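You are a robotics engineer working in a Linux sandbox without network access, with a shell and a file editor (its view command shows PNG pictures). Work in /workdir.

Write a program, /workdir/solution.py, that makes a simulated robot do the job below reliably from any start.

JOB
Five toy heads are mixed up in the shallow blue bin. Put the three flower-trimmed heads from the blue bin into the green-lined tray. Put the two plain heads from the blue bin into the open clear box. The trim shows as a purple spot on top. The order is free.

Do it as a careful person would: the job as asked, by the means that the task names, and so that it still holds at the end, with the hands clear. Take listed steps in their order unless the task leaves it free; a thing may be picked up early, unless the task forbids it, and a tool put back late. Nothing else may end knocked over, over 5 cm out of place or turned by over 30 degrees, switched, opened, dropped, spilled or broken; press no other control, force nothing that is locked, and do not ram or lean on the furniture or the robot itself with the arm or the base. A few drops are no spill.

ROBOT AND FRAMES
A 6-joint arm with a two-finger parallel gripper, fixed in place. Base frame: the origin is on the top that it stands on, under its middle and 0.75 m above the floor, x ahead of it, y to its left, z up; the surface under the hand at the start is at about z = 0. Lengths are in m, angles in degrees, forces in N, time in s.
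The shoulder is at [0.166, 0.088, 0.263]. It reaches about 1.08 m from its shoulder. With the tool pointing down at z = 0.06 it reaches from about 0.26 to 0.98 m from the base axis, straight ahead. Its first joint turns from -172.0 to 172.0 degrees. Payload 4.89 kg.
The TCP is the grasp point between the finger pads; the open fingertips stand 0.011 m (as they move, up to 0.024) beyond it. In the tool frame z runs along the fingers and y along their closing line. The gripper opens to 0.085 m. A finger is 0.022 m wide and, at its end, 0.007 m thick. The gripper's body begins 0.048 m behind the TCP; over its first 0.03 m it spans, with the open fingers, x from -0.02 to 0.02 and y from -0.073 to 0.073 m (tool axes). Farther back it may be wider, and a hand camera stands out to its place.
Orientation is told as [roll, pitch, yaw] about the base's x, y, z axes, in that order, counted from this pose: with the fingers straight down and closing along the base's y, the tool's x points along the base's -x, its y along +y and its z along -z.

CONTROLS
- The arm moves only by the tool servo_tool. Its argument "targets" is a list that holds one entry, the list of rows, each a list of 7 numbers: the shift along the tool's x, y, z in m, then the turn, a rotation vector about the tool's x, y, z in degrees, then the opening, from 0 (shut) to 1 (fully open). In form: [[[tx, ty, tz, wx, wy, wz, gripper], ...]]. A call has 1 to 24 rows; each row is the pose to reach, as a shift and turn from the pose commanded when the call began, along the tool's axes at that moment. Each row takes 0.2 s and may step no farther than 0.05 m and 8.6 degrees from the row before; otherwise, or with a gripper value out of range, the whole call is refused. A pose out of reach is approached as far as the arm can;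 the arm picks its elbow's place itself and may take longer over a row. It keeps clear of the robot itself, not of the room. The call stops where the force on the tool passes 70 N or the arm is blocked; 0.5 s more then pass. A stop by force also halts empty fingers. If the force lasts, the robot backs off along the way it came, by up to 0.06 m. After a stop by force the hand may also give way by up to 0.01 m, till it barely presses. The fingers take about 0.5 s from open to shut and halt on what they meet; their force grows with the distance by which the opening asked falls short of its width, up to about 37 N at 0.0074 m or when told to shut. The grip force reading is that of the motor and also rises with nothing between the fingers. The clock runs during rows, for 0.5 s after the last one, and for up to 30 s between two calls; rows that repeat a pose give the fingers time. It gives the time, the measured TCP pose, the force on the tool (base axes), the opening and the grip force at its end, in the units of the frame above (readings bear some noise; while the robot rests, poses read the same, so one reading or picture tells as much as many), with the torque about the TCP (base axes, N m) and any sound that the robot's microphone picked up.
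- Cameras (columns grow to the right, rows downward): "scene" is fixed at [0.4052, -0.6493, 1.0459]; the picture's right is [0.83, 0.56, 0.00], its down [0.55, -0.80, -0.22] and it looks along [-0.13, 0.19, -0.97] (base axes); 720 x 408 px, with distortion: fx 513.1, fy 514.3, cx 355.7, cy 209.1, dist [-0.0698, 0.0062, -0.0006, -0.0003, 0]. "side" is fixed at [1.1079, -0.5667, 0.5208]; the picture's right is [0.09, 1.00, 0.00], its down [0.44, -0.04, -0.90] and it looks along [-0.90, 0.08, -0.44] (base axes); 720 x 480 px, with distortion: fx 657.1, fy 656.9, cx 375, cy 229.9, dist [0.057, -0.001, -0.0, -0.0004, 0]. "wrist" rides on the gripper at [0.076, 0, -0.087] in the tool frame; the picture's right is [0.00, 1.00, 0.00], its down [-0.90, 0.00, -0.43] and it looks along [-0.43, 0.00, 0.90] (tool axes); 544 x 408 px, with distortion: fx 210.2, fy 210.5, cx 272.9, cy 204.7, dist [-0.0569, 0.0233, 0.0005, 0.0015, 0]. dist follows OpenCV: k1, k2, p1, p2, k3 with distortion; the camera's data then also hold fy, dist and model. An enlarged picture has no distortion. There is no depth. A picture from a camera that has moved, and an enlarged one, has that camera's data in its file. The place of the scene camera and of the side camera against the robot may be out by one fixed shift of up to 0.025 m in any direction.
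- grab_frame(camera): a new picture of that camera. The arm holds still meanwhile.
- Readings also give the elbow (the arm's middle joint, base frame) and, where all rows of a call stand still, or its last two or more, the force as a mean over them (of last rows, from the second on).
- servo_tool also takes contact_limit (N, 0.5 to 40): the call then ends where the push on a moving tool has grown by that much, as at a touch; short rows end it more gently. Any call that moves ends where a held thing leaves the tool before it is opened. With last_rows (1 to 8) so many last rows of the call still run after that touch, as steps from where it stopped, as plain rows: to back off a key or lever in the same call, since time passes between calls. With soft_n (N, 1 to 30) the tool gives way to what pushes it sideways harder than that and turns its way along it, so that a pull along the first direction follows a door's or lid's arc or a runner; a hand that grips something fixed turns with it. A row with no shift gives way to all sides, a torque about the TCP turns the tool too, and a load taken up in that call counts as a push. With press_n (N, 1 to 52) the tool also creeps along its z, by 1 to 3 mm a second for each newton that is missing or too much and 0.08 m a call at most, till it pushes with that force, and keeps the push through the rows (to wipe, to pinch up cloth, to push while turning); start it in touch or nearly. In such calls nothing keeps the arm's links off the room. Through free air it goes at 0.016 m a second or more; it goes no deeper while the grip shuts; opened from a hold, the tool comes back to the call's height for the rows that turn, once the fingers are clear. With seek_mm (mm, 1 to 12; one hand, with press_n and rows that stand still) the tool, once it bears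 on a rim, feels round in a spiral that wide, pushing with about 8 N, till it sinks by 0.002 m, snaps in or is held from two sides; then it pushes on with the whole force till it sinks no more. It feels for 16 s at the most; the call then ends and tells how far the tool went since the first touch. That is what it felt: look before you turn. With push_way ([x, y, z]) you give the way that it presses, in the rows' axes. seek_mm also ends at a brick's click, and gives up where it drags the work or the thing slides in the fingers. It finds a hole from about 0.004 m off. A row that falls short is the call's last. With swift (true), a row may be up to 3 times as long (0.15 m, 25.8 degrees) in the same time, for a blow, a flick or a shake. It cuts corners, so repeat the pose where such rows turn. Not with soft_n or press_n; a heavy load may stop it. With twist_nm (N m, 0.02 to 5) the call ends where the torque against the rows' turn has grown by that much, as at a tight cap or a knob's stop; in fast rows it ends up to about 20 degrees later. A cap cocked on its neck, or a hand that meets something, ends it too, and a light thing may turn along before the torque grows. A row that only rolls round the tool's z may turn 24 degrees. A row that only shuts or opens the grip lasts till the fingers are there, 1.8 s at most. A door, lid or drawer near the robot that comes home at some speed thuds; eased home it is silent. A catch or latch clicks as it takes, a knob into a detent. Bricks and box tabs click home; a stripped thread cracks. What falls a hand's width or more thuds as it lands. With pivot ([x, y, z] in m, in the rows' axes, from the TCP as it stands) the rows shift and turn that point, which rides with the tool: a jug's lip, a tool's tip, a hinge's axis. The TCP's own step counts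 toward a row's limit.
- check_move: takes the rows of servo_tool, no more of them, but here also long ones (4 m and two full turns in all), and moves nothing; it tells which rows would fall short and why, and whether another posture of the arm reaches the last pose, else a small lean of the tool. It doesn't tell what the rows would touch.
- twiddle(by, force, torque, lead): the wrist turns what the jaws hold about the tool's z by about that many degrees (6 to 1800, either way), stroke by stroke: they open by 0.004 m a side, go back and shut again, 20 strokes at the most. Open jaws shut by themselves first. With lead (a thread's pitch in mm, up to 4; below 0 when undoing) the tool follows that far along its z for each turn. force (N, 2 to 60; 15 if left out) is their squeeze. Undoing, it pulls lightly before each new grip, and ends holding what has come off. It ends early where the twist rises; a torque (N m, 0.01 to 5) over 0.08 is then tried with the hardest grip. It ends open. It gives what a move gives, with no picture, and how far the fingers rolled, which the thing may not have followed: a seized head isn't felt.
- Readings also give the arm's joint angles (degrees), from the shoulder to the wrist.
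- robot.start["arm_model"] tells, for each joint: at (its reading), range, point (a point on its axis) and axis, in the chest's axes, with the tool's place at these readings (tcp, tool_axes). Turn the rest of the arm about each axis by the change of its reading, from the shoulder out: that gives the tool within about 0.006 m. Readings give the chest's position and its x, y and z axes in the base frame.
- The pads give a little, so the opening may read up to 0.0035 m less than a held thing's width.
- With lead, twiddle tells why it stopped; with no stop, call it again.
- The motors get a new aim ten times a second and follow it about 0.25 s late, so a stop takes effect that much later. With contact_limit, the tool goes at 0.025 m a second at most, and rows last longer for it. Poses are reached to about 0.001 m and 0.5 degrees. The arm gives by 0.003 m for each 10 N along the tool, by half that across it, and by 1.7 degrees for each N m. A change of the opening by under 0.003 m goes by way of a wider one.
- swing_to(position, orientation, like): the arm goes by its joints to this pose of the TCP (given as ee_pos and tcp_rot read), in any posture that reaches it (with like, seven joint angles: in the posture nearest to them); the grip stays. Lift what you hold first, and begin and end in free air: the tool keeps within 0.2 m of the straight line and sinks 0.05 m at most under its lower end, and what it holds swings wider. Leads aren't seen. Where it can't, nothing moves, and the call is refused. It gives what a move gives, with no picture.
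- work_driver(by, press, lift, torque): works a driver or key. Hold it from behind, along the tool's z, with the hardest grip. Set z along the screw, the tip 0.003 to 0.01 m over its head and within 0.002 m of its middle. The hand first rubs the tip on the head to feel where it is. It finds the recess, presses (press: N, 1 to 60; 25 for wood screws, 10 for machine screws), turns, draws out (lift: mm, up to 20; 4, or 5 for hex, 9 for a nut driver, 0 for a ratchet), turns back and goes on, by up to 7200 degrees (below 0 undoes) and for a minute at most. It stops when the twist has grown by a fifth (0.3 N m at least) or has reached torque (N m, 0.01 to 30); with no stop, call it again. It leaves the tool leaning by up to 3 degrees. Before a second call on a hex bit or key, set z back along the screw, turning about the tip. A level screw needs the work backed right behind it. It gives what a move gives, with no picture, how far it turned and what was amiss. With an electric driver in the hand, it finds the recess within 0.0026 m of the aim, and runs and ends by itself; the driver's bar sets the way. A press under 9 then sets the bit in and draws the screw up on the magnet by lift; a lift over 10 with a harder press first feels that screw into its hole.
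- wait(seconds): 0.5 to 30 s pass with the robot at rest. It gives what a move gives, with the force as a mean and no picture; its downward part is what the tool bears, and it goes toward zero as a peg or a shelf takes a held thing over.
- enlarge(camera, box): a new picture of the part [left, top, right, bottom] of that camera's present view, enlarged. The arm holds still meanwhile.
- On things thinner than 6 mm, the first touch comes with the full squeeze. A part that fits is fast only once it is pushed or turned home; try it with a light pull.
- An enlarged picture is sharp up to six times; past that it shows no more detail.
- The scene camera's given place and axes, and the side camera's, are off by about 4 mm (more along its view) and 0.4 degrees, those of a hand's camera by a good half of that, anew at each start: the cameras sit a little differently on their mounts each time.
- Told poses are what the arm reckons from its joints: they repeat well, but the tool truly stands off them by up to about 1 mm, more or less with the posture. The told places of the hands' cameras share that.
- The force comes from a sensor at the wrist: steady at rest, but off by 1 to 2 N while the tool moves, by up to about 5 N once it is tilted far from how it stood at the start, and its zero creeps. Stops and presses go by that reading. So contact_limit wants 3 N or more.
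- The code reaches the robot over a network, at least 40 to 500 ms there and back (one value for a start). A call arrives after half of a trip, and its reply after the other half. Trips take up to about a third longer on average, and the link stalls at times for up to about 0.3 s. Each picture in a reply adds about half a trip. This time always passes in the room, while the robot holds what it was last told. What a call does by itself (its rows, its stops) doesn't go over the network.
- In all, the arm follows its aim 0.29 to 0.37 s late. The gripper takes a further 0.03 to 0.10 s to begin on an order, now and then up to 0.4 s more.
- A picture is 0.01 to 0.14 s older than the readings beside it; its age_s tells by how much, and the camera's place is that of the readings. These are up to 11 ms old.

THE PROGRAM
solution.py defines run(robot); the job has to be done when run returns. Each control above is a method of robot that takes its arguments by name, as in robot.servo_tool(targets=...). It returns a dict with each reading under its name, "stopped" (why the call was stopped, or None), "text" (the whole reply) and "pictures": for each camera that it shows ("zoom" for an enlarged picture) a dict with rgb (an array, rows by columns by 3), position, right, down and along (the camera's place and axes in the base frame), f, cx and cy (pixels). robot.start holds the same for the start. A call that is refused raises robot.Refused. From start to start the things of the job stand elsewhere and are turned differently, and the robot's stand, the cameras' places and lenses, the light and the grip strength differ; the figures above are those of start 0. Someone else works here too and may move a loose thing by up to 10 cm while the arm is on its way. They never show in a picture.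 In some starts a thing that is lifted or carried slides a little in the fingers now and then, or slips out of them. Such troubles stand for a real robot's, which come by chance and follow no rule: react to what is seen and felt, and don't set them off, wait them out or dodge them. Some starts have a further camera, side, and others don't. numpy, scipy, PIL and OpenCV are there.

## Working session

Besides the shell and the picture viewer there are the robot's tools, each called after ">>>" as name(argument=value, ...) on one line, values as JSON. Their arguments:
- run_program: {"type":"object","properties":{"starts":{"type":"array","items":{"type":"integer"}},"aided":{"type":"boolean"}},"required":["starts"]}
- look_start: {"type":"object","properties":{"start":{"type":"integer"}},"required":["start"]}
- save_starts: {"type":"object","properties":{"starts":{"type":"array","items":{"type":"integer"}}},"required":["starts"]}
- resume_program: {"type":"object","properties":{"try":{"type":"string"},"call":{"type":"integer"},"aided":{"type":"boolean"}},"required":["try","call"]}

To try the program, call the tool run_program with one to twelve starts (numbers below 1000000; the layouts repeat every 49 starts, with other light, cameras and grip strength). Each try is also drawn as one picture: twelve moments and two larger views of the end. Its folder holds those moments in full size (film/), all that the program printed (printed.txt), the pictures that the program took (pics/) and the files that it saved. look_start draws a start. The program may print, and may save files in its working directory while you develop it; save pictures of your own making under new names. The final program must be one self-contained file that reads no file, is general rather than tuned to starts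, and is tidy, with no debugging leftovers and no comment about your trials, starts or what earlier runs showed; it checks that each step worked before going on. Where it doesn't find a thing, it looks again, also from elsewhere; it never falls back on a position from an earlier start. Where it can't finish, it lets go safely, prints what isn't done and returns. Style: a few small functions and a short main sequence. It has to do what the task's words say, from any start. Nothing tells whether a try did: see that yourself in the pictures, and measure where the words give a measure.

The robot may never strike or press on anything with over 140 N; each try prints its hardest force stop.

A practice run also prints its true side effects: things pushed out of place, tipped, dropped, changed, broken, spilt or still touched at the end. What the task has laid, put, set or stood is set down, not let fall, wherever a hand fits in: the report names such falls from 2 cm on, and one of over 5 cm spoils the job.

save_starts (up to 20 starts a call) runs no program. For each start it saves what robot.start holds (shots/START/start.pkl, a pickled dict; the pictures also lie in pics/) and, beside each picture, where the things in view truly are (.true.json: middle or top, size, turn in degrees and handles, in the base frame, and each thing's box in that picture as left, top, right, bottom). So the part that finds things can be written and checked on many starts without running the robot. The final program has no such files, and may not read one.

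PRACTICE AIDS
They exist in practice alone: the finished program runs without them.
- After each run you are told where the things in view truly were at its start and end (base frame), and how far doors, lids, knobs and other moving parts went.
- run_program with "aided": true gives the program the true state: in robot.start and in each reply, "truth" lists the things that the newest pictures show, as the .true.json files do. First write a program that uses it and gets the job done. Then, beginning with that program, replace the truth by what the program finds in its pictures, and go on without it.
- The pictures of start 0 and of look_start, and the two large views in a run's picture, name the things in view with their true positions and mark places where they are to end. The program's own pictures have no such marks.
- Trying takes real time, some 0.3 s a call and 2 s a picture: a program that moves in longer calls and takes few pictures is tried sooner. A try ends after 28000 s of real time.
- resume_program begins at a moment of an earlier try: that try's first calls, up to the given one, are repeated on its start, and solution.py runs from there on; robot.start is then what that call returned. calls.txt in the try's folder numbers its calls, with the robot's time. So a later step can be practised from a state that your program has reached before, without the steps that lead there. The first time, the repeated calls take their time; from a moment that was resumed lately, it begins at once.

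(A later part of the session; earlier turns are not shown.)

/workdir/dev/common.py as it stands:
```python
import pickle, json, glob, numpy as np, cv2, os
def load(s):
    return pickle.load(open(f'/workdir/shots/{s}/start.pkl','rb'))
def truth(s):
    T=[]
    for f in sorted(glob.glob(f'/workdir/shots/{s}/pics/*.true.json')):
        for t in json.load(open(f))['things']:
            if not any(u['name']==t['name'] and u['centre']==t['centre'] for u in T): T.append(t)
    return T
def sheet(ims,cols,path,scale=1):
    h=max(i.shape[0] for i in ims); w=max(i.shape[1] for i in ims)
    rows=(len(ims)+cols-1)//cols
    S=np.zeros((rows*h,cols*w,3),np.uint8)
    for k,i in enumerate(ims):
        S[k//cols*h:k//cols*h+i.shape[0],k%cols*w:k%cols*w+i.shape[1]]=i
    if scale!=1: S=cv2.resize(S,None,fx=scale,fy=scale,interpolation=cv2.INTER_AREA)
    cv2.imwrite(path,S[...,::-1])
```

```bash
cd /workdir/dev; python3 -c "
from common import *
sheet([load(s)['pictures']['side']['rgb'] for s in [1,2,6,7,9,21,22,24,45,38,46,20]],3,'side.png',0.9)
for s in range(49):
    d=load(s); m=d['arm_model']; P=d['pictures']
    print(s,d['chest position'],m['point'][0],np.round(np.linalg.norm(np.diff(m['point'],axis=0),axis=1),3),m['range'][0],m['range'][6],[(P[c]['rgb'].shape[:2],P[c]['f']) for c in P], np.round(P['wrist']['position']-d['ee_pos'],4),P['wrist']['along'])
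"
```

```text
0 [-0.0001, 0.0001, 0.2629] [0.06, 0.0, 0.0] [0.138 0.    0.445 0.392 0.127 0.141] [-170.0, 170.0] [-175.0, 175.0] [((408, 720), 513.1), ((408, 544), 210.2), ((480, 720), 657.1)] [-0.0752  0.0001  0.0869] [ 0.4284 -0.001  -0.9036]
1 [0.0, 0.0, 0.2632] [0.06, 0.0, 0.0] [0.138 0.    0.445 0.392 0.127 0.141] [-170.0, 170.0] [-175.0, 175.0] [((408, 720), 481.7), ((408, 544), 210.2), ((480, 720), 657.1)] [-0.0751 -0.0002  0.0869] [ 4.316e-01 -6.000e-04 -9.021e-01]
2 [-0.0001, 0.0, 0.263] [0.06, 0.0, 0.0] [0.138 0.    0.445 0.392 0.127 0.141] [-170.0, 170.0] [-175.0, 175.0] [((408, 720), 426.5), ((408, 544), 210.2), ((480, 720), 657.1)] [-0.0753  0.0001  0.087 ] [ 4.311e-01 -8.000e-04 -9.023e-01]
3 [0.0001, -0.0001, 0.263] [0.06, 0.0, 0.0] [0.138 0.    0.445 0.392 0.127 0.141] [-170.0, 170.0] [-175.0, 175.0] [((408, 720), 422.4), ((408, 544), 210.2), ((480, 720), 657.1)] [-0.0762  0.0002  0.0871] [ 4.302e-01  2.000e-04 -9.028e-01]
4 [0.0001, 0.0001, 0.2629] [0.06, 0.0, 0.0] [0.138 0.    0.445 0.392 0.127 0.141] [-170.0, 170.0] [-175.0, 175.0] [((408, 720), 522.5), ((408, 544), 210.2), ((480, 720), 657.1)] [-0.0749  0.0003  0.087 ] [ 0.4305 -0.0012 -0.9026]
5 [0.0, 0.0001, 0.263] [0.06, 0.0, 0.0] [0.138 0.    0.445 0.392 0.127 0.141] [-170.0, 170.0] [-175.0, 175.0] [((408, 720), 392.2), ((408, 544), 210.2), ((480, 720), 652.3)] [-0.0756 -0.0004  0.0871] [ 4.297e-01  2.000e-04 -9.030e-01]
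6 [0.0001, 0.0, 0.263] [0.06, 0.0, 0.0] [0.138 0.    0.445 0.392 0.127 0.141] [-170.0, 170.0] [-175.0, 175.0] [((408, 720), 506.1), ((408, 544), 210.2), ((480, 720), 615.3)] [-0.0758  0.0003  0.0872] [ 4.303e-01 -7.000e-04 -9.027e-01]
7 [0.0001, 0.0, 0.263] [0.06, 0.0, 0.0] [0.138 0.    0.445 0.392 0.127 0.141] [-170.0, 170.0] [-175.0, 175.0] [((408, 720), 522.5), ((408, 544), 210.2), ((480, 720), 657.1)] [-0.0754  0.0004  0.0871] [ 4.315e-01 -7.000e-04 -9.021e-01]
8 [-0.0002, -0.0001, 0.2631] [0.06, 0.0, 0.0] [0.138 0.    0.445 0.392 0.127 0.141] [-170.0, 170.0] [-175.0, 175.0] [((408, 720), 522.5), ((408, 544), 210.2), ((480, 720), 595.3)] [-0.0756 -0.0005  0.0866] [ 4.300e-01  8.000e-04 -9.029e-01]
9 [-0.0001, 0.0, 0.2631] [0.06, 0.0, 0.0] [0.138 0.    0.445 0.392 0.127 0.141] [-170.0, 170.0] [-175.0, 175.0] [((408, 720), 423.1), ((408, 544), 210.2), ((480, 720), 640.5)] [-0.0762 -0.0001  0.0871] [ 0.4321 -0.0011 -0.9018]
10 [0.0001, 0.0, 0.263] [0.06, 0.0, 0.0] [0.138 0.    0.445 0.392 0.127 0.141] [-170.0, 170.0] [-175.0, 175.0] [((408, 720), 383.7), ((408, 544), 210.2), ((480, 720), 657.1)] [-0.0757  0.0003  0.0869] [ 4.279e-01  4.000e-04 -9.038e-01]
11 [0.0, 0.0002, 0.263] [0.06, 0.0, 0.0] [0.138 0.    0.445 0.392 0.127 0.141] [-170.0, 170.0] [-175.0, 175.0] [((408, 720), 481.3), ((408, 544), 210.2), ((480, 720), 657.1)] [-0.0754 -0.0003  0.087 ] [ 0.432  -0.0012 -0.9019]
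12 [0.0001, 0.0001, 0.263] [0.06, 0.0, 0.0] [0.138 0.    0.445 0.392 0.127 0.141] [-170.0, 170.0] [-175.0, 175.0] [((408, 720), 425.8), ((408, 544), 210.2), ((480, 720), 657.1)] [-0.076   0.      0.0872] [ 0.4301  0.0012 -0.9028]
13 [0.0001, 0.0001, 0.263] [0.06, 0.0, 0.0] [0.138 0.    0.445 0.392 0.127 0.141] [-170.0, 170.0] [-175.0, 175.0] [((408, 720), 488.3), ((408, 544), 210.2), ((480, 720), 657.1)] [-0.0754 -0.0004  0.087 ] [ 0.4284  0.0017 -0.9036]
14 [0.0001, -0.0001, 0.2629] [0.06, 0.0, 0.0] [0.138 0.    0.445 0.392 0.127 0.141] [-170.0, 170.0] [-175.0, 175.0] [((408, 720), 415.3), ((408, 544), 210.2), ((480, 720), 657.1)] [-0.0751  0.0005  0.087 ] [ 0.4298 -0.0019 -0.9029]
15 [-0.0, 0.0001, 0.2631] [0.06, 0.0, 0.0] [0.138 0.    0.445 0.392 0.127 0.141] [-170.0, 170.0] [-175.0, 175.0] [((408, 720), 409.1), ((408, 544), 210.2), ((480, 720), 644.8)] [-0.0763  0.      0.0871] [ 0.4312  0.0011 -0.9023]
16 [-0.0002, 0.0, 0.263] [0.06, 0.0, 0.0] [0.138 0.    0.445 0.392 0.127 0.141] [-170.0, 170.0] [-175.0, 175.0] [((408, 720), 462.9), ((408, 544), 210.2), ((480, 720), 651.7)] [-0.0753 -0.0001  0.0871] [ 4.306e-01  9.000e-04 -9.025e-01]
17 [0.0, 0.0001, 0.2632] [0.06, 0.0, 0.0] [0.138 0.    0.445 0.392 0.127 0.141] [-170.0, 170.0] [-175.0, 175.0] [((408, 720), 522.5), ((408, 544), 210.2), ((480, 720), 657.1)] [-0.076   0.0002  0.087 ] [ 4.302e-01  6.000e-04 -9.028e-01]
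18 [0.0002, -0.0, 0.263] [0.06, 0.0, 0.0] [0.138 0.    0.445 0.392 0.127 0.141] [-170.0, 170.0] [-175.0, 175.0] [((408, 720), 370.7), ((408, 544), 210.2), ((480, 720), 590.8)] [-0.0757  0.0003  0.0871] [ 4.294e-01 -2.000e-04 -9.031e-01]
19 [0.0001, 0.0001, 0.263] [0.06, 0.0, 0.0] [0.138 0.    0.445 0.392 0.127 0.141] [-170.0, 170.0] [-175.0, 175.0] [((408, 720), 522.5), ((408, 544), 210.2), ((480, 720), 657.1)] [-0.0752  0.0004  0.087 ] [ 4.304e-01  3.000e-04 -9.027e-01]
20 [0.0, 0.0, 0.2631] [0.06, 0.0, 0.0] [0.138 0.    0.445 0.392 0.127 0.141] [-170.0, 170.0] [-175.0, 175.0] [((408, 720), 377.5), ((408, 544), 210.2), ((480, 720), 657.1)] [-0.0754 -0.0005  0.0868] [ 4.299e-01  3.000e-04 -9.029e-01]
21 [0.0, -0.0, 0.2629] [0.06, 0.0, 0.0] [0.138 0.    0.445 0.392 0.127 0.141] [-170.0, 170.0] [-175.0, 175.0] [((408, 720), 516.7), ((408, 544), 210.2), ((480, 720), 657.1)] [-0.0752 -0.0003  0.0872] [ 0.4315  0.     -0.9021]
22 [-0.0001, 0.0, 0.2629] [0.06, 0.0, 0.0] [0.138 0.    0.445 0.392 0.127 0.141] [-170.0, 170.0] [-175.0, 175.0] [((408, 720), 522.5), ((408, 544), 210.2), ((480, 720), 594.9)] [-0.0754  0.0002  0.0868] [ 0.4293 -0.0015 -0.9031]
23 [0.0, -0.0001, 0.263] [0.06, 0.0, 0.0] [0.138 0.    0.445 0.392 0.127 0.141] [-170.0, 170.0] [-175.0, 175.0] [((408, 720), 422.7), ((408, 544), 210.2), ((480, 720), 643.0)] [-0.0755 -0.0005  0.0868] [ 0.4302 -0.0013 -0.9027]
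24 [-0.0001, -0.0001, 0.263] [0.06, 0.0, 0.0] [0.138 0.    0.445 0.392 0.127 0.141] [-170.0, 170.0] [-175.0, 175.0] [((408, 720), 452.1), ((408, 544), 210.2), ((480, 720), 638.6)] [-0.076   0.0003  0.0869] [ 0.4294  0.0015 -0.9031]
25 [0.0001, -0.0001, 0.2631] [0.06, 0.0, 0.0] [0.138 0.    0.445 0.392 0.127 0.141] [-170.0, 170.0] [-175.0, 175.0] [((408, 720), 522.5), ((408, 544), 210.2), ((480, 720), 657.1)] [-0.0767 -0.0002  0.0865] [ 0.4314 -0.0014 -0.9021]
26 [-0.0002, 0.0001, 0.2631] [0.06, 0.0, 0.0] [0.138 0.    0.445 0.392 0.127 0.141] [-170.0, 170.0] [-175.0, 175.0] [((408, 720), 522.5), ((408, 544), 210.2), ((480, 720), 657.1)] [-0.076   0.0001  0.0871] [ 0.4311 -0.0021 -0.9023]
27 [0.0001, 0.0001, 0.263] [0.06, 0.0, 0.0] [0.138 0.    0.445 0.392 0.127 0.142] [-170.0, 170.0] [-175.0, 175.0] [((408, 720), 522.5), ((408, 544), 210.2), ((480, 720), 657.1)] [-0.076  -0.0002  0.0868] [ 0.43   -0.001  -0.9028]
28 [-0.0, 0.0001, 0.2631] [0.06, 0.0, 0.0] [0.138 0.    0.445 0.392 0.127 0.141] [-170.0, 170.0] [-175.0, 175.0] [((408, 720), 522.5), ((408, 544), 210.2), ((480, 720), 657.1)] [-0.0758 -0.0002  0.0869] [ 4.313e-01 -1.000e-04 -9.022e-01]
29 [-0.0001, -0.0001, 0.263] [0.06, 0.0, 0.0] [0.138 0.    0.445 0.392 0.127 0.141] [-170.0, 170.0] [-175.0, 175.0] [((408, 720), 441.7), ((408, 544), 210.2), ((480, 720), 657.1)] [-0.0752 -0.0004  0.0869] [ 4.300e-01  4.000e-04 -9.028e-01]
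30 [0.0, -0.0, 0.2631] [0.06, 0.0, 0.0] [0.138 0.    0.445 0.392 0.127 0.141] [-170.0, 170.0] [-175.0, 175.0] [((408, 720), 474.4), ((408, 544), 210.2), ((480, 720), 655.5)] [-0.0755 -0.0002  0.0868] [ 0.4295 -0.0011 -0.903 ]
31 [-0.0001, 0.0001, 0.263] [0.06, 0.0, 0.0] [0.138 0.    0.445 0.392 0.127 0.141] [-170.0, 170.0] [-175.0, 175.0] [((408, 720), 522.5), ((408, 544), 210.2), ((480, 720), 657.1)] [-0.0764  0.      0.0868] [ 0.4324  0.0014 -0.9016]
32 [-0.0, -0.0001, 0.263] [0.06, 0.0, 0.0] [0.138 0.    0.445 0.392 0.127 0.141] [-170.0, 170.0] [-175.0, 175.0] [((408, 720), 482.1), ((408, 544), 210.2), ((480, 720), 583.8)] [-0.0756  0.0004  0.0869] [ 0.43   -0.0019 -0.9029]
33 [-0.0, 0.0003, 0.263] [0.06, 0.0, 0.0] [0.138 0.    0.445 0.392 0.127 0.141] [-170.0, 170.0] [-175.0, 175.0] [((408, 720), 385.4), ((408, 544), 210.2), ((480, 720), 657.1)] [-0.0763 -0.0001  0.0871] [ 0.4309  0.0027 -0.9024]
34 [0.0001, -0.0, 0.2631] [0.06, 0.0, 0.0] [0.138 0.    0.445 0.392 0.127 0.141] [-170.0, 170.0] [-175.0, 175.0] [((408, 720), 385.2), ((408, 544), 210.2), ((480, 720), 602.5)] [-0.0754  0.0004  0.0868] [ 4.296e-01 -7.000e-04 -9.030e-01]
35 [-0.0001, -0.0001, 0.2631] [0.06, 0.0, 0.0] [0.138 0.    0.445 0.392 0.127 0.141] [-170.0, 170.0] [-175.0, 175.0] [((408, 720), 518.9), ((408, 544), 210.2), ((480, 720), 657.1)] [-0.075  -0.0002  0.0869] [ 4.294e-01  6.000e-04 -9.032e-01]
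36 [0.0001, 0.0, 0.2629] [0.06, 0.0, 0.0] [0.138 0.    0.445 0.392 0.127 0.141] [-170.0, 170.0] [-175.0, 175.0] [((408, 720), 522.5), ((408, 544), 210.2), ((480, 720), 631.5)] [-0.0762  0.0001  0.0873] [ 4.300e-01  5.000e-04 -9.029e-01]
37 [-0.0001, 0.0, 0.263] [0.06, 0.0, 0.0] [0.138 0.    0.445 0.392 0.127 0.141] [-170.0, 170.0] [-175.0, 175.0] [((408, 720), 372.3), ((408, 544), 210.2), ((480, 720), 538.6)] [-0.0759 -0.0004  0.0871] [ 0.4294  0.0017 -0.9032]
38 [-0.0, 0.0001, 0.263] [0.06, 0.0, 0.0] [0.138 0.    0.445 0.392 0.127 0.141] [-170.0, 170.0] [-175.0, 175.0] [((408, 720), 481.8), ((408, 544), 210.2), ((480, 720), 657.1)] [-0.0759  0.      0.0869] [ 0.4301 -0.0011 -0.9028]
39 [0.0001, 0.0, 0.2629] [0.06, 0.0, 0.0] [0.138 0.    0.445 0.392 0.127 0.141] [-170.0, 170.0] [-175.0, 175.0] [((408, 720), 420.7), ((408, 544), 210.2), ((480, 720), 584.1)] [-0.0756 -0.0005  0.0871] [ 4.309e-01 -5.000e-04 -9.024e-01]
40 [-0.0001, -0.0001, 0.263] [0.06, 0.0, 0.0] [0.138 0.    0.445 0.392 0.127 0.141] [-170.0, 170.0] [-175.0, 175.0] [((408, 720), 522.5), ((408, 544), 210.2), ((480, 720), 657.1)] [-0.0754  0.0003  0.0869] [ 0.4317 -0.0016 -0.902 ]
41 [-0.0, -0.0, 0.2629] [0.06, 0.0, 0.0] [0.138 0.    0.445 0.392 0.127 0.141] [-170.0, 170.0] [-175.0, 175.0] [((408, 720), 433.1), ((408, 544), 210.2), ((480, 720), 602.0)] [-0.076   0.0004  0.087 ] [ 4.311e-01  6.000e-04 -9.023e-01]
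42 [-0.0002, 0.0001, 0.263] [0.06, 0.0, 0.0] [0.138 0.    0.445 0.392 0.127 0.141] [-170.0, 170.0] [-175.0, 175.0] [((408, 720), 522.5), ((408, 544), 210.2), ((480, 720), 657.1)] [-0.0762  0.0003  0.0872] [ 0.4283 -0.002  -0.9036]
43 [-0.0001, -0.0, 0.2631] [0.06, 0.0, 0.0] [0.138 0.    0.445 0.392 0.127 0.141] [-170.0, 170.0] [-175.0, 175.0] [((408, 720), 506.2), ((408, 544), 210.2), ((480, 720), 657.1)] [-0.0754  0.0003  0.087 ] [ 4.311e-01 -1.000e-04 -9.023e-01]
44 [-0.0, 0.0001, 0.2631] [0.06, 0.0, 0.0] [0.138 0.    0.445 0.392 0.127 0.141] [-170.0, 170.0] [-175.0, 175.0] [((408, 720), 522.5), ((408, 544), 210.2), ((480, 720), 657.1)] [-0.0759  0.0002  0.087 ] [ 4.301e-01 -7.000e-04 -9.027e-01]
45 [-0.0001, -0.0002, 0.2632] [0.06, 0.0, 0.0] [0.138 0.    0.445 0.392 0.127 0.141] [-170.0, 170.0] [-175.0, 175.0] [((408, 720), 398.9), ((408, 544), 210.2), ((480, 720), 657.1)] [-0.0753  0.0002  0.087 ] [ 0.4274 -0.0022 -0.9041]
46 [0.0001, 0.0001, 0.263] [0.06, 0.0, 0.0] [0.138 0.    0.445 0.392 0.127 0.141] [-170.0, 170.0] [-175.0, 175.0] [((408, 720), 481.6), ((408, 544), 210.2), ((480, 720), 657.1)] [-0.0757 -0.0007  0.0871] [ 4.303e-01 -9.000e-04 -9.027e-01]
47 [0.0, -0.0, 0.263] [0.06, 0.0, 0.0] [0.138 0.    0.445 0.392 0.127 0.141] [-170.0, 170.0] [-175.0, 175.0] [((408, 720), 377.6), ((408, 544), 210.2), ((480, 720), 600.3)] [-0.0758  0.0004  0.0868] [ 4.299e-01 -1.000e-04 -9.029e-01]
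48 [0.0001, -0.0, 0.2628] [0.06, 0.0, 0.0] [0.138 0.    0.445 0.392 0.127 0.141] [-170.0, 170.0] [-175.0, 175.0] [((408, 720), 386.4), ((408, 544), 210.2), ((480, 720), 607.4)] [-0.0758 -0.0005  0.0872] [ 4.307e-01  9.000e-04 -9.025e-01]
```

View /workdir/dev/side.png

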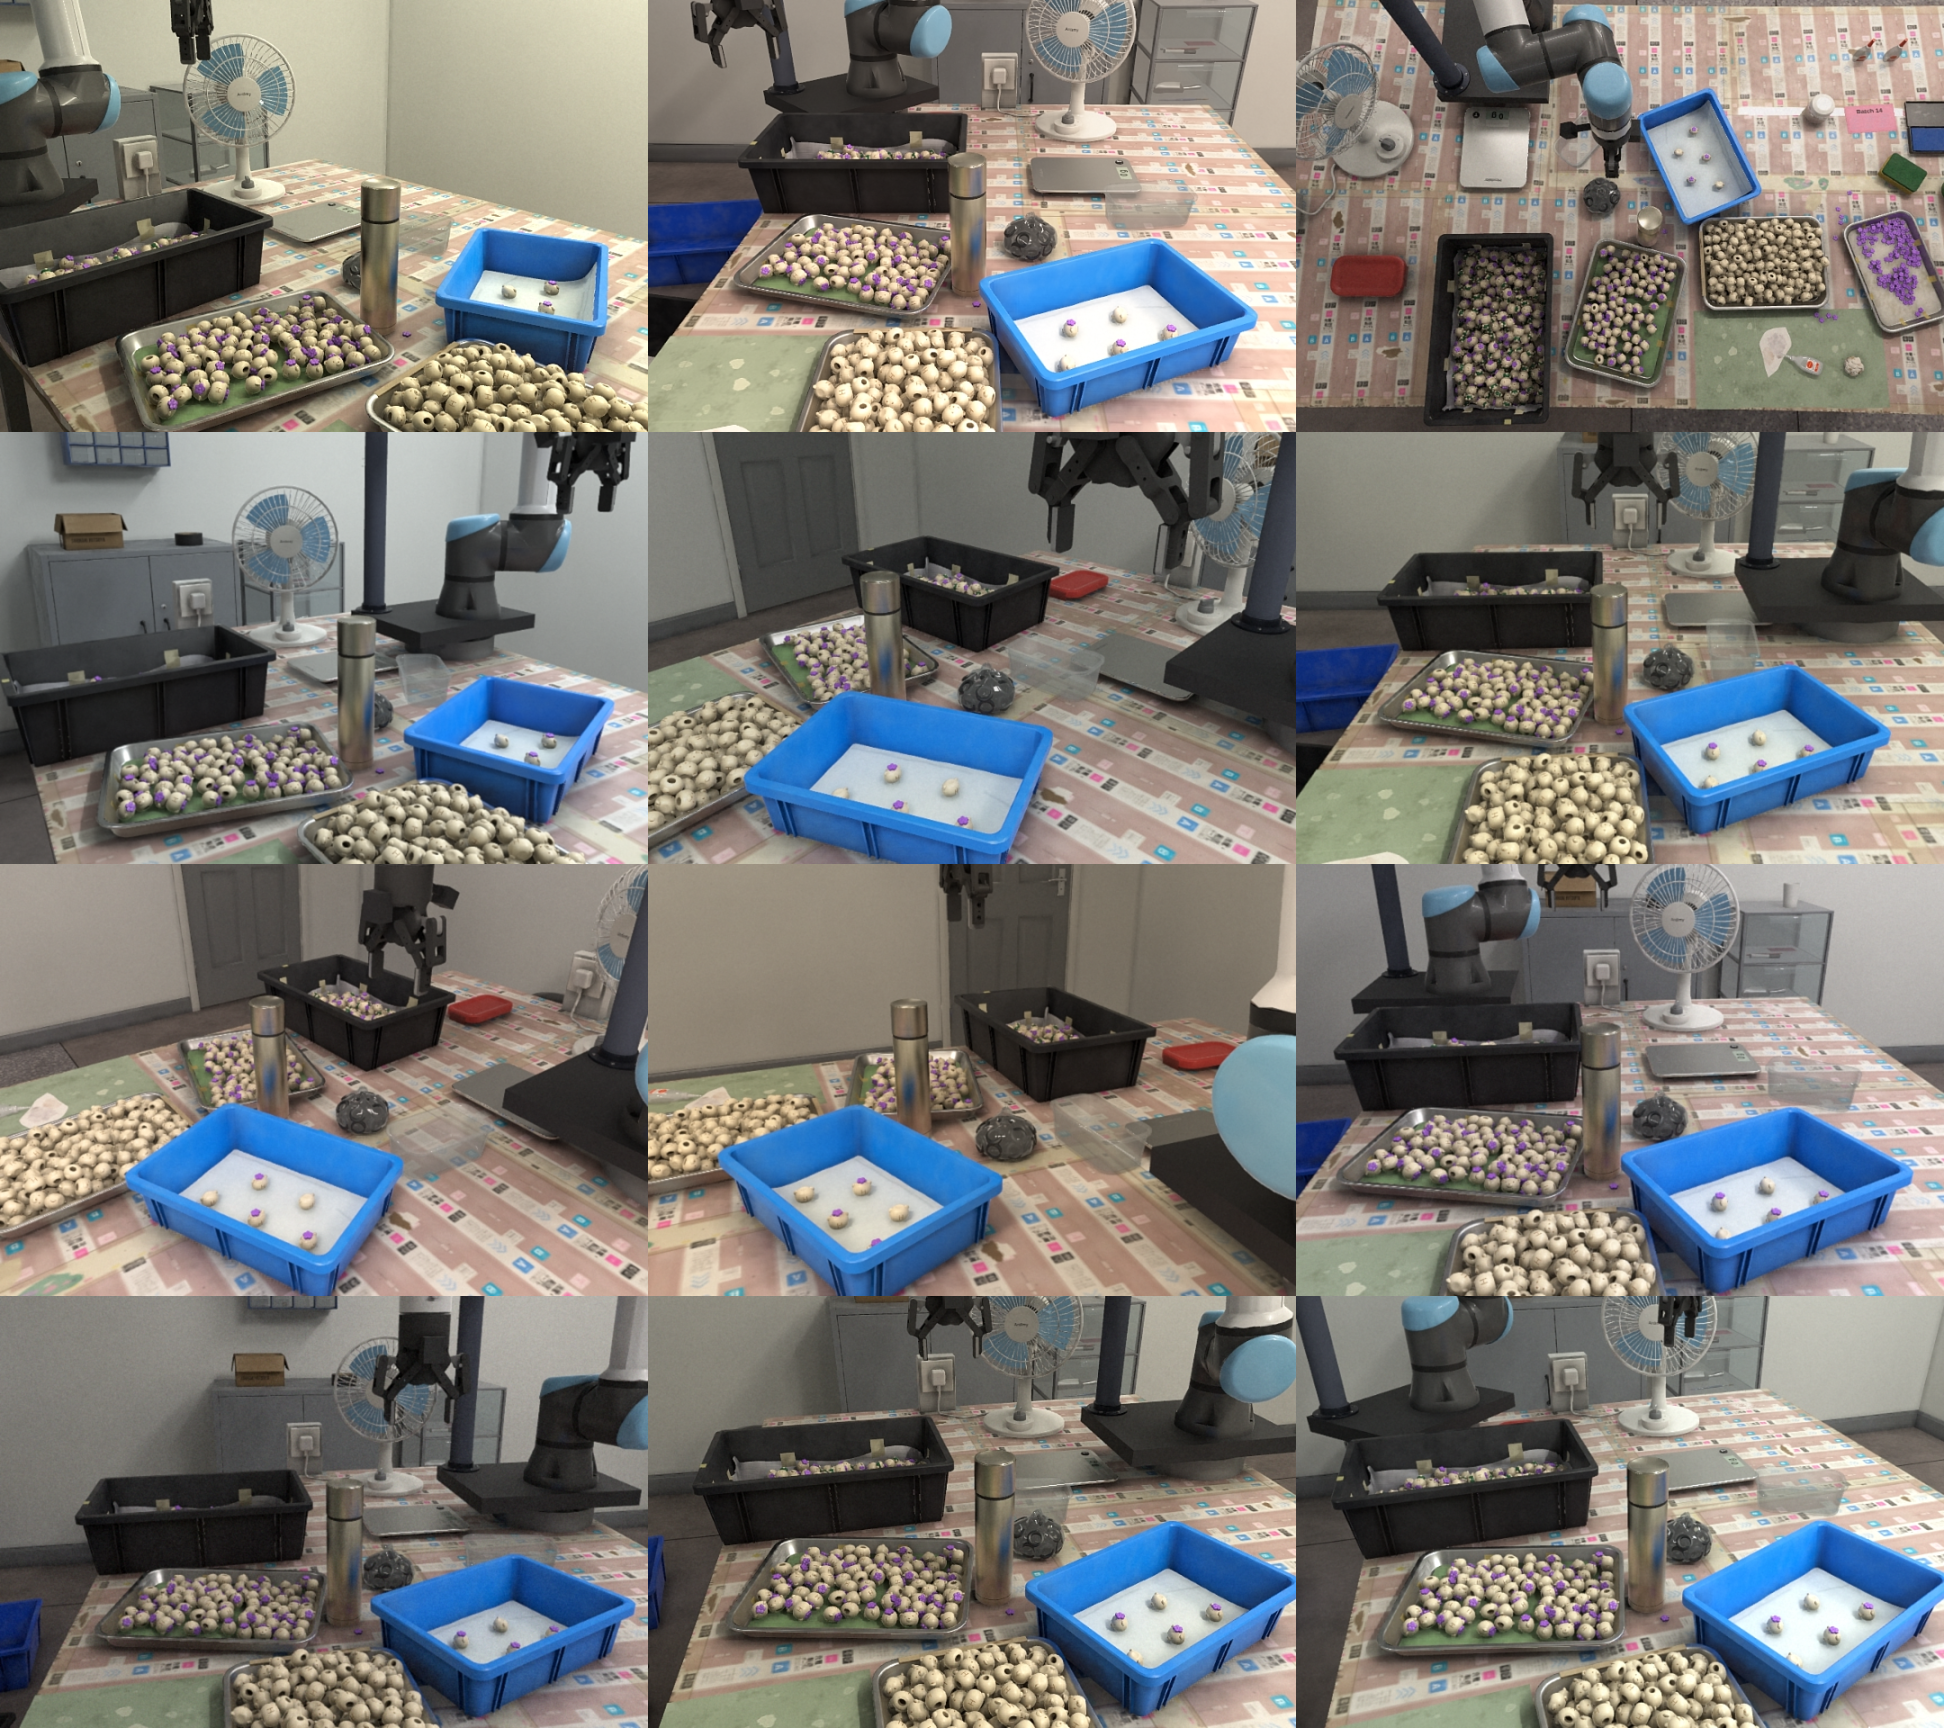

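```bash
cd /workdir; cat > dev/base.py <<'E'
import pickle
import numpy as np, cv2
from scipy.spatial.transform import Rotation as Rot
DOWN = np.diag([-1.0, 1.0, -1.0])
def pose_of(r):
    return np.array(r['ee_pos'], float), Rot.from_euler('xyz', r['tcp_rot'], degrees=True).as_matrix() @ DOWN
def yawR(a): return Rot.from_euler('z', a, degrees=True).as_matrix() @ DOWN
def project(c, P):
    d = np.asarray(P, float) - c['position']
    z = d @ c['along']; x = d @ c['right'] / z; y = d @ c['down'] / z
    if c.get('dist') is not None:
        k1, k2, p1, p2, k3 = c['dist']; r = x*x+y*y; g = 1+r*(k1+r*(k2+r*k3))
        x, y = x*g+2*p1*x*y+p2*(r+2*x*x), y*g+p1*(r+2*y*y)+2*p2*x*y
    return np.stack([c['cx']+c['f']*x, c['cy']+c.get('fy', c['f'])*y], -1)
class A:
    def __init__(s, robot):
        s.r = robot; s.last = robot.start; s.g = 1.0; s.log = []
    def go(s, p1, R1, g=None, step=0.04, **kw):
        if g is not None: s.g = g
        p0, R0 = pose_of(s.last)
        d = R0.T @ (np.array(p1) - p0); w = Rot.from_matrix(R0.T @ R1).as_rotvec(degrees=True)
        n = int(max(np.ceil(np.linalg.norm(d)/step), np.ceil(np.linalg.norm(w)/8), 1))
        if n > 24:
            s.go(p0+(np.array(p1)-p0)/2, R0 @ Rot.from_rotvec(w/2, degrees=True).as_matrix(), step=step)
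            return s.go(p1, R1, step=step, **kw)
        rows = [[*(d*k/n), *(w*k/n), s.g] for k in range(1, n+1)]
        s.last = s.r.servo_tool(targets=[[list(map(float, r)) for r in rows]], **kw)
        print('go', np.round(p1, 4), '->', s.last['ee_pos'], s.last['tcp_rot'], s.last['joint angles'], s.last['stopped'], s.last['time_s'], list(s.last['pictures']))
        return s.last
    def zoom(s, cam, c, P, half, tag):
        u, v = project(c, P); h, w = c['rgb'].shape[:2]
        box = [int(max(0, u-half)), int(max(0, v-half*h/w)), int(min(w, u+half)), int(min(h, v+half*h/w))]
        z = s.r.enlarge(camera=cam, box=box)
        q = z['pictures']['zoom']
        print(tag, box, q['rgb'].shape, {k: v for k, v in q.items() if k != 'rgb'}, z.get('time_s'))
        s.log.append((tag, q)); return q
    def grab(s, cam, tag):
        q = s.r.grab_frame(camera=cam)['pictures'][cam]; s.log.append((tag, q)); return q
    def save(s): pickle.dump(s.log, open('log.pkl', 'wb'))
E
cat dev/base.py > solution.py; cat >> solution.py <<'E'
def run(robot):
    a = A(robot); T = robot.start['truth']
    get = lambda n: np.array([t for t in T if t['name'] == n][0]['centre'])
    tray, box = get('green-lined tray'), get('sample box')
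    heads = np.array([t['centre'] for t in T if 'head' in t['name']][:5]); b = heads.mean(0)
    sc = robot.start['pictures']['scene']; sd = robot.start['pictures']['side']
    p, R = pose_of(robot.start)
    a.go([p[0], p[1], 0.36], R)
    for name, c in (('tray', tray), ('box', box), ('bin', b)):
        d = c[:2]-[0.06, 0]; r = np.linalg.norm(d); ang = np.degrees(np.arctan2(d[1], d[0]))
        xy = np.array([0.06, 0])+d/r*min(r+0.0, 0.84)
        a.go([*xy, 0.30], yawR(ang))
        w = a.grab('wrist', name+'_w')
        a.zoom('wrist', w, c, 120, name+'_wz')
        if name == 'tray':
            print(a.last['text'])
            a.zoom('scene', sc, box, 90, 'box_sz'); a.zoom('scene', sc, b, 120, 'bin_sz')
        if name == 'box':
            a.zoom('scene', sc, tray, 150, 'tray_sz')
    a.go([*xy, 0.27], yawR(ang))
    try:
        a.zoom('side', sd, [*xy, 0.33], 240, 'grip1')
        a.go([*xy, 0.27], yawR(ang+90), g=0.4)
        a.zoom('side', sd, [*xy, 0.33], 240, 'grip2')
    except Exception as e: print(e)
    a.save()
E
```

```text
(no output)
```

>>> run_program(starts=[0,2], aided=true)

```text
start 0: the program ran to its end; ended at 15 s after 17 calls; force stops 0; side effects: none; picture: runs/004_start0/film.png
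truly, at the start (base frame, m): flower-trimmed head middle [0.466, -0.398, 0.016], turned -1.0 degrees; green-lined tray middle [0.306, -0.728, 0.013], turned -14.0 degrees; flower-trimmed head middle [0.474, -0.264, 0.015], turned -1.0 degrees; flower-trimmed head middle [0.506, -0.337, 0.016], turned 0.0 degrees; plain toy head middle [0.537, -0.411, 0.013], turned 0.0 degrees; sample box middle [0.149, -0.29, 0.03], turned 171.0 degrees; plain toy head middle [0.435, -0.324, 0.014], turned 0.0 degrees; flask lid middle [0.355, -0.543, 0.197], turned 0.0 degrees; shallow bin middle [0.478, -0.348, 0.039], turned 24.0 degrees; liner sheet middle [0.488, -0.343, 0.013], its own corners [[0.45, -0.503, 0.005], [0.614, -0.431, 0.054], [0.509, -0.192, 0.052], [0.346, -0.263, 0.005]], 93% lying open; vacuum flask middle [0.355, -0.543, 0.1], turned 0.0 degrees; plain toy head middle [0.543, -0.515, 0.031], turned 180.0 degrees; plain toy head middle [0.559, -0.529, 0.035], turned -105.0 degrees; plain toy head middle [0.579, -0.526, 0.036], turned -114.0 degrees; plain toy head middle [0.528, -0.534, 0.028], turned 123.0 degrees; plain toy head middle [0.512, -0.525, 0.019], turned 33.0 degrees
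truly, at the end (base frame, m): flower-trimmed head middle [0.466, -0.398, 0.016], turned -1.0 degrees; green-lined tray middle [0.306, -0.728, 0.013], turned -14.0 degrees; flower-trimmed head middle [0.474, -0.264, 0.015], turned -1.0 degrees; flower-trimmed head middle [0.506, -0.337, 0.016], turned 0.0 degrees; plain toy head middle [0.537, -0.411, 0.013], turned 0.0 degrees; sample box middle [0.149, -0.29, 0.03], turned 171.0 degrees; plain toy head middle [0.435, -0.324, 0.014], turned 0.0 degrees; shallow bin middle [0.478, -0.348, 0.039], turned 24.0 degrees; flask lid middle [0.355, -0.543, 0.197], turned 0.0 degrees; liner sheet middle [0.488, -0.343, 0.013], its own corners [[0.45, -0.503, 0.005], [0.614, -0.431, 0.054], [0.509, -0.192, 0.052], [0.346, -0.263, 0.005]], 93% lying open; vacuum flask middle [0.355, -0.543, 0.1], turned 0.0 degrees; plain toy head middle [0.543, -0.515, 0.031], turned 180.0 degrees; plain toy head middle [0.559, -0.529, 0.035], turned -105.0 degrees; plain toy head middle [0.512, -0.525, 0.019], turned 33.0 degrees; plain toy head middle [0.528, -0.534, 0.028], turned 123.0 degrees; plain toy head middle [0.579, -0.526, 0.036], turned -114.0 degrees
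truly, parts that move: bench scale tare button slides from 0 (shut) to 2 (open) mm: -0 at the start, -0 to -0 on the way, -0 at the end
 62, 441, 164] (411, 720, 3) {'position': array([ 0.4052, -0.6493,  1.0459]), 'right': array([0.8259, 0.5639, 0.    ]), 'down': array([ 0.5495, -0.8048, -0.2245]), 'along': array([-0.1266,  0.1854, -0.9745]), 'f': 2037.0, 'cx': 378.7, 'cy': 588.6, 'age_s': 0.046} None
bin_sz [350, 156, 590, 292] (411, 720, 3) {'position': array([ 0.4052, -0.6493,  1.0459]), 'right': array([0.8259, 0.5639, 0.    ]), 'down': array([ 0.5495, -0.8048, -0.2245]), 'along': array([-0.1266,  0.1854, -0.9745]), 'f': 1513.5, 'cx': 16.7, 'cy': 160.7, 'age_s': 0.023} None
go [ 0.149 -0.29   0.3  ] -> [0.1502, -0.2893, 0.2985] [0.1, -0.2, -72.7] [-99.2, -29.7, 0.0, 133.3, 103.7, 89.8, -26.4] None 7.7 []
box_wz [151, 64, 391, 244] (410, 544, 3) {'position': array([ 0.1278, -0.2165,  0.3853]), 'right': array([9.553e-01, 2.957e-01, 2.000e-04]), 'down': array([ 0.2666, -0.8617,  0.4317]), 'along': array([ 0.1278, -0.4124, -0.902 ]), 'f': 461.2, 'cx': 277.4, 'cy': 320.4, 'age_s': 0.024} None
tray_sz [141, 246, 441, 408] (411, 720, 3) {'position': array([ 0.4052, -0.6493,  1.0459]), 'right': array([0.8259, 0.5639, 0.    ]), 'down': array([ 0.5495, -0.8048, -0.2245]), 'along': array([-0.1266,  0.1854, -0.9745]), 'f': 1206.5, 'cx': 516.6, 'cy': -76.7, 'age_s': 0.034} None
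go [ 0.4836 -0.3468  0.3   ] -> [0.4829, -0.3481, 0.2986] [0.0, 0.3, -39.7] [-53.6, 9.1, 0.0, 102.1, 110.9, 90.1, -13.9] None 10.6 []
bin_wz [153, 63, 393, 243] (410, 544, 3) {'position': array([ 0.4254, -0.2999,  0.386 ]), 'right': array([ 0.64  ,  0.7683, -0.0008]), 'down': array([ 0.6953, -0.5787,  0.4262]), 'along': array([ 0.327 , -0.2734, -0.9046]), 'f': 461.2, 'cx': 272.8, 'cy': 322.7, 'age_s': 0.046} None
go [ 0.4836 -0.3468  0.27  ] -> [0.4832, -0.3472, 0.271] [0.1, 0.2, -39.2] [-53.5, 10.4, 0.0, 104.8, 115.1, 90.0, -14.3] None 11.8 []
grip1 [300, 0, 720, 279] (482, 720, 3) {'position': array([ 1.1079, -0.5667,  0.5208]), 'right': array([0.0858, 0.9963, 0.    ]), 'down': array([ 0.4378, -0.0377, -0.8983]), 'along': array([-0.895 ,  0.077 , -0.4394]), 'f': 1140.6, 'cx': 129.8, 'cy': 396.4, 'age_s': 0.039} None
go [ 0.4836 -0.3468  0.27  ] -> [0.4838, -0.3469, 0.2701] [-0.1, 0.0, 50.8] [-53.5, 10.4, 0.0, 105.1, 115.7, 90.0, -104.3] None 15.0 []
grip2 [300, 0, 720, 279] (482, 720, 3) {'position': array([ 1.1079, -0.5667,  0.5208]), 'right': array([0.0858, 0.9963, 0.    ]), 'down': array([ 0.4378, -0.0377, -0.8983]), 'along': array([-0.895 ,  0.077 , -0.4394]), 'f': 1140.6, 'cx': 129.8, 'cy': 396.4, 'age_s': 0.016} None

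start 2: the program ran to its end; ended at 18 s after 17 calls; force stops 0; side effects: none; picture: runs/004_start2/film.png
truly, at the start (base frame, m): flower-trimmed head middle [0.932, -0.293, 0.016], turned -46.0 degrees; green-lined tray middle [0.586, -0.413, 0.013], turned -59.0 degrees; flower-trimmed head middle [1.033, -0.203, 0.015], turned -46.0 degrees; flower-trimmed head middle [1.003, -0.278, 0.016], turned -45.0 degrees; plain toy head middle [0.974, -0.352, 0.013], turned -45.0 degrees; sample box middle [0.823, 0.07, 0.03], turned 55.0 degrees; plain toy head middle [0.962, -0.218, 0.014], turned -45.0 degrees; bear cub figure middle [0.277, -0.334, 0.042], turned -47.0 degrees; bear cub figure middle [0.315, -0.35, 0.038], turned 133.0 degrees; bear cub figure middle [0.277, -0.39, 0.031], turned -53.0 degrees; bear cub figure middle [0.278, -0.358, 0.036], turned -39.0 degrees; bear cub figure middle [0.304, -0.376, 0.03], turned 163.0 degrees; bear cub figure middle [0.331, -0.367, 0.033], turned -133.0 degrees; bear cub figure middle [0.317, -0.325, 0.039], turned -136.0 degrees; bear cub figure middle [0.347, -0.326, 0.043], turned -104.0 degrees; bear cub figure middle [0.253, -0.367, 0.034], turned -65.0 degrees
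truly, at the end (base frame, m): flower-trimmed head middle [0.932, -0.293, 0.016], turned -46.0 degrees; green-lined tray middle [0.586, -0.413, 0.013], turned -59.0 degrees; flower-trimmed head middle [1.033, -0.203, 0.015], turned -46.0 degrees; flower-trimmed head middle [1.003, -0.278, 0.016], turned -45.0 degrees; plain toy head middle [0.974, -0.352, 0.013], turned -45.0 degrees; sample box middle [0.823, 0.07, 0.03], turned 55.0 degrees; plain toy head middle [0.962, -0.218, 0.014], turned -45.0 degrees; flask lid middle [0.751, -0.316, 0.197], turned -45.0 degrees; vacuum flask middle [0.751, -0.316, 0.1], turned -45.0 degrees; shallow bin middle [0.976, -0.265, 0.039], turned -21.0 degrees; tyre bag middle [0.739, -0.164, 0.025]; liner sheet middle [0.986, -0.269, 0.013], its own corners [[0.847, -0.355, 0.005], [1.013, -0.42, 0.054], [1.108, -0.177, 0.052], [0.943, -0.112, 0.005]], 93% lying open; plastic flower middle [0.792, -0.338, 0.002], turned -29.0 degrees; plain toy head middle [0.875, -0.415, 0.019], turned -12.0 degrees; plain toy head middle [0.904, -0.43, 0.031], turned 135.0 degrees; plain toy head middle [0.88, -0.432, 0.028], turned 78.0 degrees
truly, parts that move: bench scale tare button slides from 0 (shut) to 2 (open) mm: -0 at the start, -0 to -0 on the way, -0 at the end
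]
box_sz [106, 199, 286, 301] (411, 720, 3) {'position': array([ 0.6429, -0.2792,  1.07  ]), 'right': array([-0.5333, -0.8459,  0.    ]), 'down': array([-0.8441,  0.5322, -0.0649]), 'along': array([ 0.0549, -0.0346, -0.9979]), 'f': 1643.1, 'cx': 988.9, 'cy': 43.4, 'age_s': 0.029} None
bin_sz [160, 57, 400, 193] (411, 720, 3) {'position': array([ 0.6429, -0.2792,  1.07  ]), 'right': array([-0.5333, -0.8459,  0.    ]), 'down': array([-0.8441,  0.5322, -0.0649]), 'along': array([ 0.0549, -0.0346, -0.9979]), 'f': 1253.5, 'cx': 588.4, 'cy': 457.5, 'age_s': 0.036} None
go [0.823 0.07  0.3  ] -> [0.8231, 0.0694, 0.3005] [0.1, 0.0, 5.0] [-4.9, 38.7, 0.0, 58.9, 97.7, 89.9, -9.9] None 9.5 []
box_wz [153, 63, 393, 243] (410, 544, 3) {'position': array([0.7479, 0.0625, 0.3874]), 'right': array([-8.590e-02,  9.963e-01,  8.000e-04]), 'down': array([0.8988, 0.0772, 0.4315]), 'along': array([ 0.4298,  0.0378, -0.9021]), 'f': 461.2, 'cx': 272.8, 'cy': 322.7, 'age_s': 0.018} None
tray_sz [263, 142, 563, 312] (411, 720, 3) {'position': array([ 0.6429, -0.2792,  1.07  ]), 'right': array([-0.5333, -0.8459,  0.    ]), 'down': array([-0.8441,  0.5322, -0.0649]), 'along': array([ 0.0549, -0.0346, -0.9979]), 'f': 1005.9, 'cx': 220.2, 'cy': 162.1, 'age_s': 0.034} None
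go [ 0.8663 -0.2354  0.3   ] -> [0.8677, -0.234, 0.2996] [-0.3, 0.2, -16.1] [-25.2, 53.1, 0.0, 33.4, 86.4, 90.3, -9.1] None 13.3 []
bin_wz [152, 122, 392, 302] (410, 544, 3) {'position': array([ 0.7961, -0.2127,  0.387 ]), 'right': array([ 0.2788,  0.9604, -0.0052]), 'down': array([ 0.8683, -0.2497,  0.4285]), 'along': array([ 0.4102, -0.124 , -0.9036]), 'f': 465.0, 'cx': 274.9, 'cy': 188.2, 'age_s': 0.03} None
go [ 0.8663 -0.2354  0.27  ] -> [0.8662, -0.2355, 0.2704] [0.2, 0.1, -16.1] [-25.5, 52.6, 0.0, 38.7, 91.2, 89.8, -9.5] None 14.7 []
grip1 [246, 0, 720, 260] (482, 720, 3) {'position': array([ 1.2967, -0.8296,  0.5492]), 'right': array([0.6977, 0.7164, 0.    ]), 'down': array([ 0.3363, -0.3275, -0.883 ]), 'along': array([-0.6326,  0.616 , -0.4695]), 'f': 1009.4, 'cx': 197.6, 'cy': 382.0, 'age_s': 0.04} None
go [ 0.8663 -0.2354  0.27  ] -> [0.8667, -0.2355, 0.2697] [-0.2, 0.0, 73.6] [-25.4, 52.4, 0.0, 39.2, 91.8, 90.0, -99.0] None 18.0 []
grip2 [246, 0, 720, 260] (482, 720, 3) {'position': array([ 1.2967, -0.8296,  0.5492]), 'right': array([0.6977, 0.7164, 0.    ]), 'down': array([ 0.3363, -0.3275, -0.883 ]), 'along': array([-0.6326,  0.616 , -0.4695]), 'f': 1009.4, 'cx': 197.6, 'cy': 382.0, 'age_s': 0.028} None
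```

```bash
cd /workdir; ls runs/004_start0 runs/004_start0/pics; cat runs/004_start0/calls.txt | cut -c1-200; head -c 2500 runs/004_start0/printed.txt; cd dev; python3 -c "
from common import *
for s in (0,2):
    L=pickle.load(open(f'../runs/004_start{s}/log.pkl','rb'))
    print([t for t,q in L])
    D=dict(L)
    sheet([D[t]['rgb'] for t in ['tray_wz','box_wz','bin_wz','tray_sz','box_sz','bin_sz','grip1','grip2','box_w']],3,f'e{s}.png',0.9)
"
```

```text
runs/004_start0:
calls.txt
film
film.png
log.pkl
pics
printed.txt
solution.py

runs/004_start0/pics:
000_scene.json
000_scene.png
000_side.json
000_side.png
000_wrist.json
000_wrist.png
003_wrist.json
003_wrist.png
004_zoom.json
004_zoom.png
005_zoom.json
005_zoom.png
006_zoom.json
006_zoom.png
009_wrist.json
009_wrist.png
010_zoom.json
010_zoom.png
011_zoom.json
011_zoom.png
013_wrist.json
013_wrist.png
014_zoom.json
014_zoom.png
016_zoom.json
016_zoom.png
019_zoom.json
019_zoom.png
1 1.0 s servo_tool
2 4.1 s servo_tool
3 4.2 s grab_frame
4 4.3 s enlarge
5 4.4 s enlarge
6 4.5 s enlarge
7 7.7 s servo_tool
8 7.8 s grab_frame
9 7.9 s enlarge
10 8.0 s enlarge
11 10.6 s servo_tool
12 10.7 s grab_frame
13 10.8 s enlarge
14 11.8 s servo_tool
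15 11.8 s enlarge
16 15.0 s servo_tool
17 15.1 s enlarge
go [ 0.4821 -0.2979  0.36  ] -> [0.4823, -0.2978, 0.3596] [0.0, 0.0, 0.0] [-50.2, 2.3, 0.0, 100.4, 102.6, 90.0, -50.3] None 1.0 []
go [ 0.306 -0.728  0.3  ] -> [0.3053, -0.7287, 0.3005] [0.1, 0.1, -71.3] [-81.5, 39.2, 0.0, 58.1, 97.2, 89.9, -10.2] None 4.1 []
tray_wz [153, 62, 393, 242] (410, 544, 3) {'position': array([ 0.2813, -0.6567,  0.3874]), 'right': array([9.478e-01, 3.189e-01, 7.000e-04]), 'down': array([ 0.2875, -0.8555,  0.4308]), 'along': array([ 0.1379, -0.4081, -0.9025]), 'f': 461.2, 'cx': 272.8, 'cy': 324.9, 'age_s': 0.037} None
time_s: 4.1
ee_pos: [0.3053, -0.7287, 0.3005]
tcp_rot: [0.1, 0.1, -71.3]
contact_force: [0.5, 0.0, -0.6]
ft_torque: [-0.02, 0.08, 0.01]
finger_gap: 0.0853
gripper_force: 0.0
joint angles: [-81.5, 39.2, 0.0, 58.1, 97.2, 89.9, -10.2]
elbow: [0.107, -0.2651, 0.5922]
joints allow a turn about the tool's z of: [180.0, -160.0]
chest position: [-0.0001, 0.0001, 0.2629]
chest axes: [[1.0, -0.0001, 0.0], [0.0001, 1.0, 0.0], [0.0, 0.0, 1.0]]
box_sz [261, 62, 441, 164] (411, 720, 3) {'position': array([ 0.4052, -0.6493,  1.0459]), 'right': array([0.8259, 0.5639, 0.    ]), 'down': array([ 0.5495, -0.8048, -0.2245]), 'along': array([-0.1266,  0.1854, -0.9745]), 'f': 2037.0, 'cx': 378.7, 'cy': 588.6, 'age_s': 0.046} None
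bin_sz [350, 156, 590, 292] (411, 720, 3) {'position': array([ 0.4052, -0.6493,  1.0459]), 'right': array([0.8259, 0.5639, 0.    ]), 'down': array([ 0.5495, -0.8048, -0.2245]), 'along': array([-0.1266,  0.1854, -0.9745]), 'f': 1513.5, 'cx': 16.7, 'cy': 160.7, 'age_s': 0.023} None
go [ 0.149 -0.29   0.3  ] -> [0.1502, -0.2893, 0.2985] [0.1, -0.2, -72.7] [-99.2, -29.7, 0.0, 133.3, 103.7, 89.8, -26.4] None 7.7 []
box_wz [151, 64, 391, 244] (410, 544, 3) {'position': array([ 0.1278, -0.2165,  0.3853]), 'right': array([9.553e-01, 2.957e-01, 2.000e-04]), 'down': array([ 0.2666, -0.8617,  0.4317]), 'along': array([ 0.1278, -0.4124, -0.902 ]), 'f': 461.2, 'cx': 277.4, 'cy': 320.4, 'age_s': 0.024} None
tray_sz [141, 246, 441, 408] (411, 720, 3) {'position': array([ 0.4052, -0.6493,  1.0459]), 'right': array([0.8259, 0.5639, 0.    ]), 'down': array([ 0.5495, -0.8048, -0.2245]), 'along': array([-0.1266,  0.1854, -0.9745]), 'f': 1206.5, 'cx': 516.6, 'cy': -76.7, 'age_s': 0.034} None
go [ 0.4836 -0.3468  0.3   ] -> [0.4829, -0.3481, 0.2986] [0.0, 0.3, -39.7] [-53.6, 9.1, 0.0, 102.1, 110.9, 90.1, -13.9] None 10.6 []
bin_wz [153, 63, 393, 243] (410, 544, 3) {'position': array([ 0.4254, -0.2999,  0.386 ]), 'right': array([ 0.64  ['tray_w', 'tray_wz', 'box_sz', 'bin_sz', 'box_w', 'box_wz', 'tray_sz', 'bin_w', 'bin_wz', 'grip1', 'grip2']
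['tray_w', 'tray_wz', 'box_sz', 'bin_sz', 'box_w', 'box_wz', 'tray_sz', 'bin_w', 'bin_wz', 'grip1', 'grip2']
```

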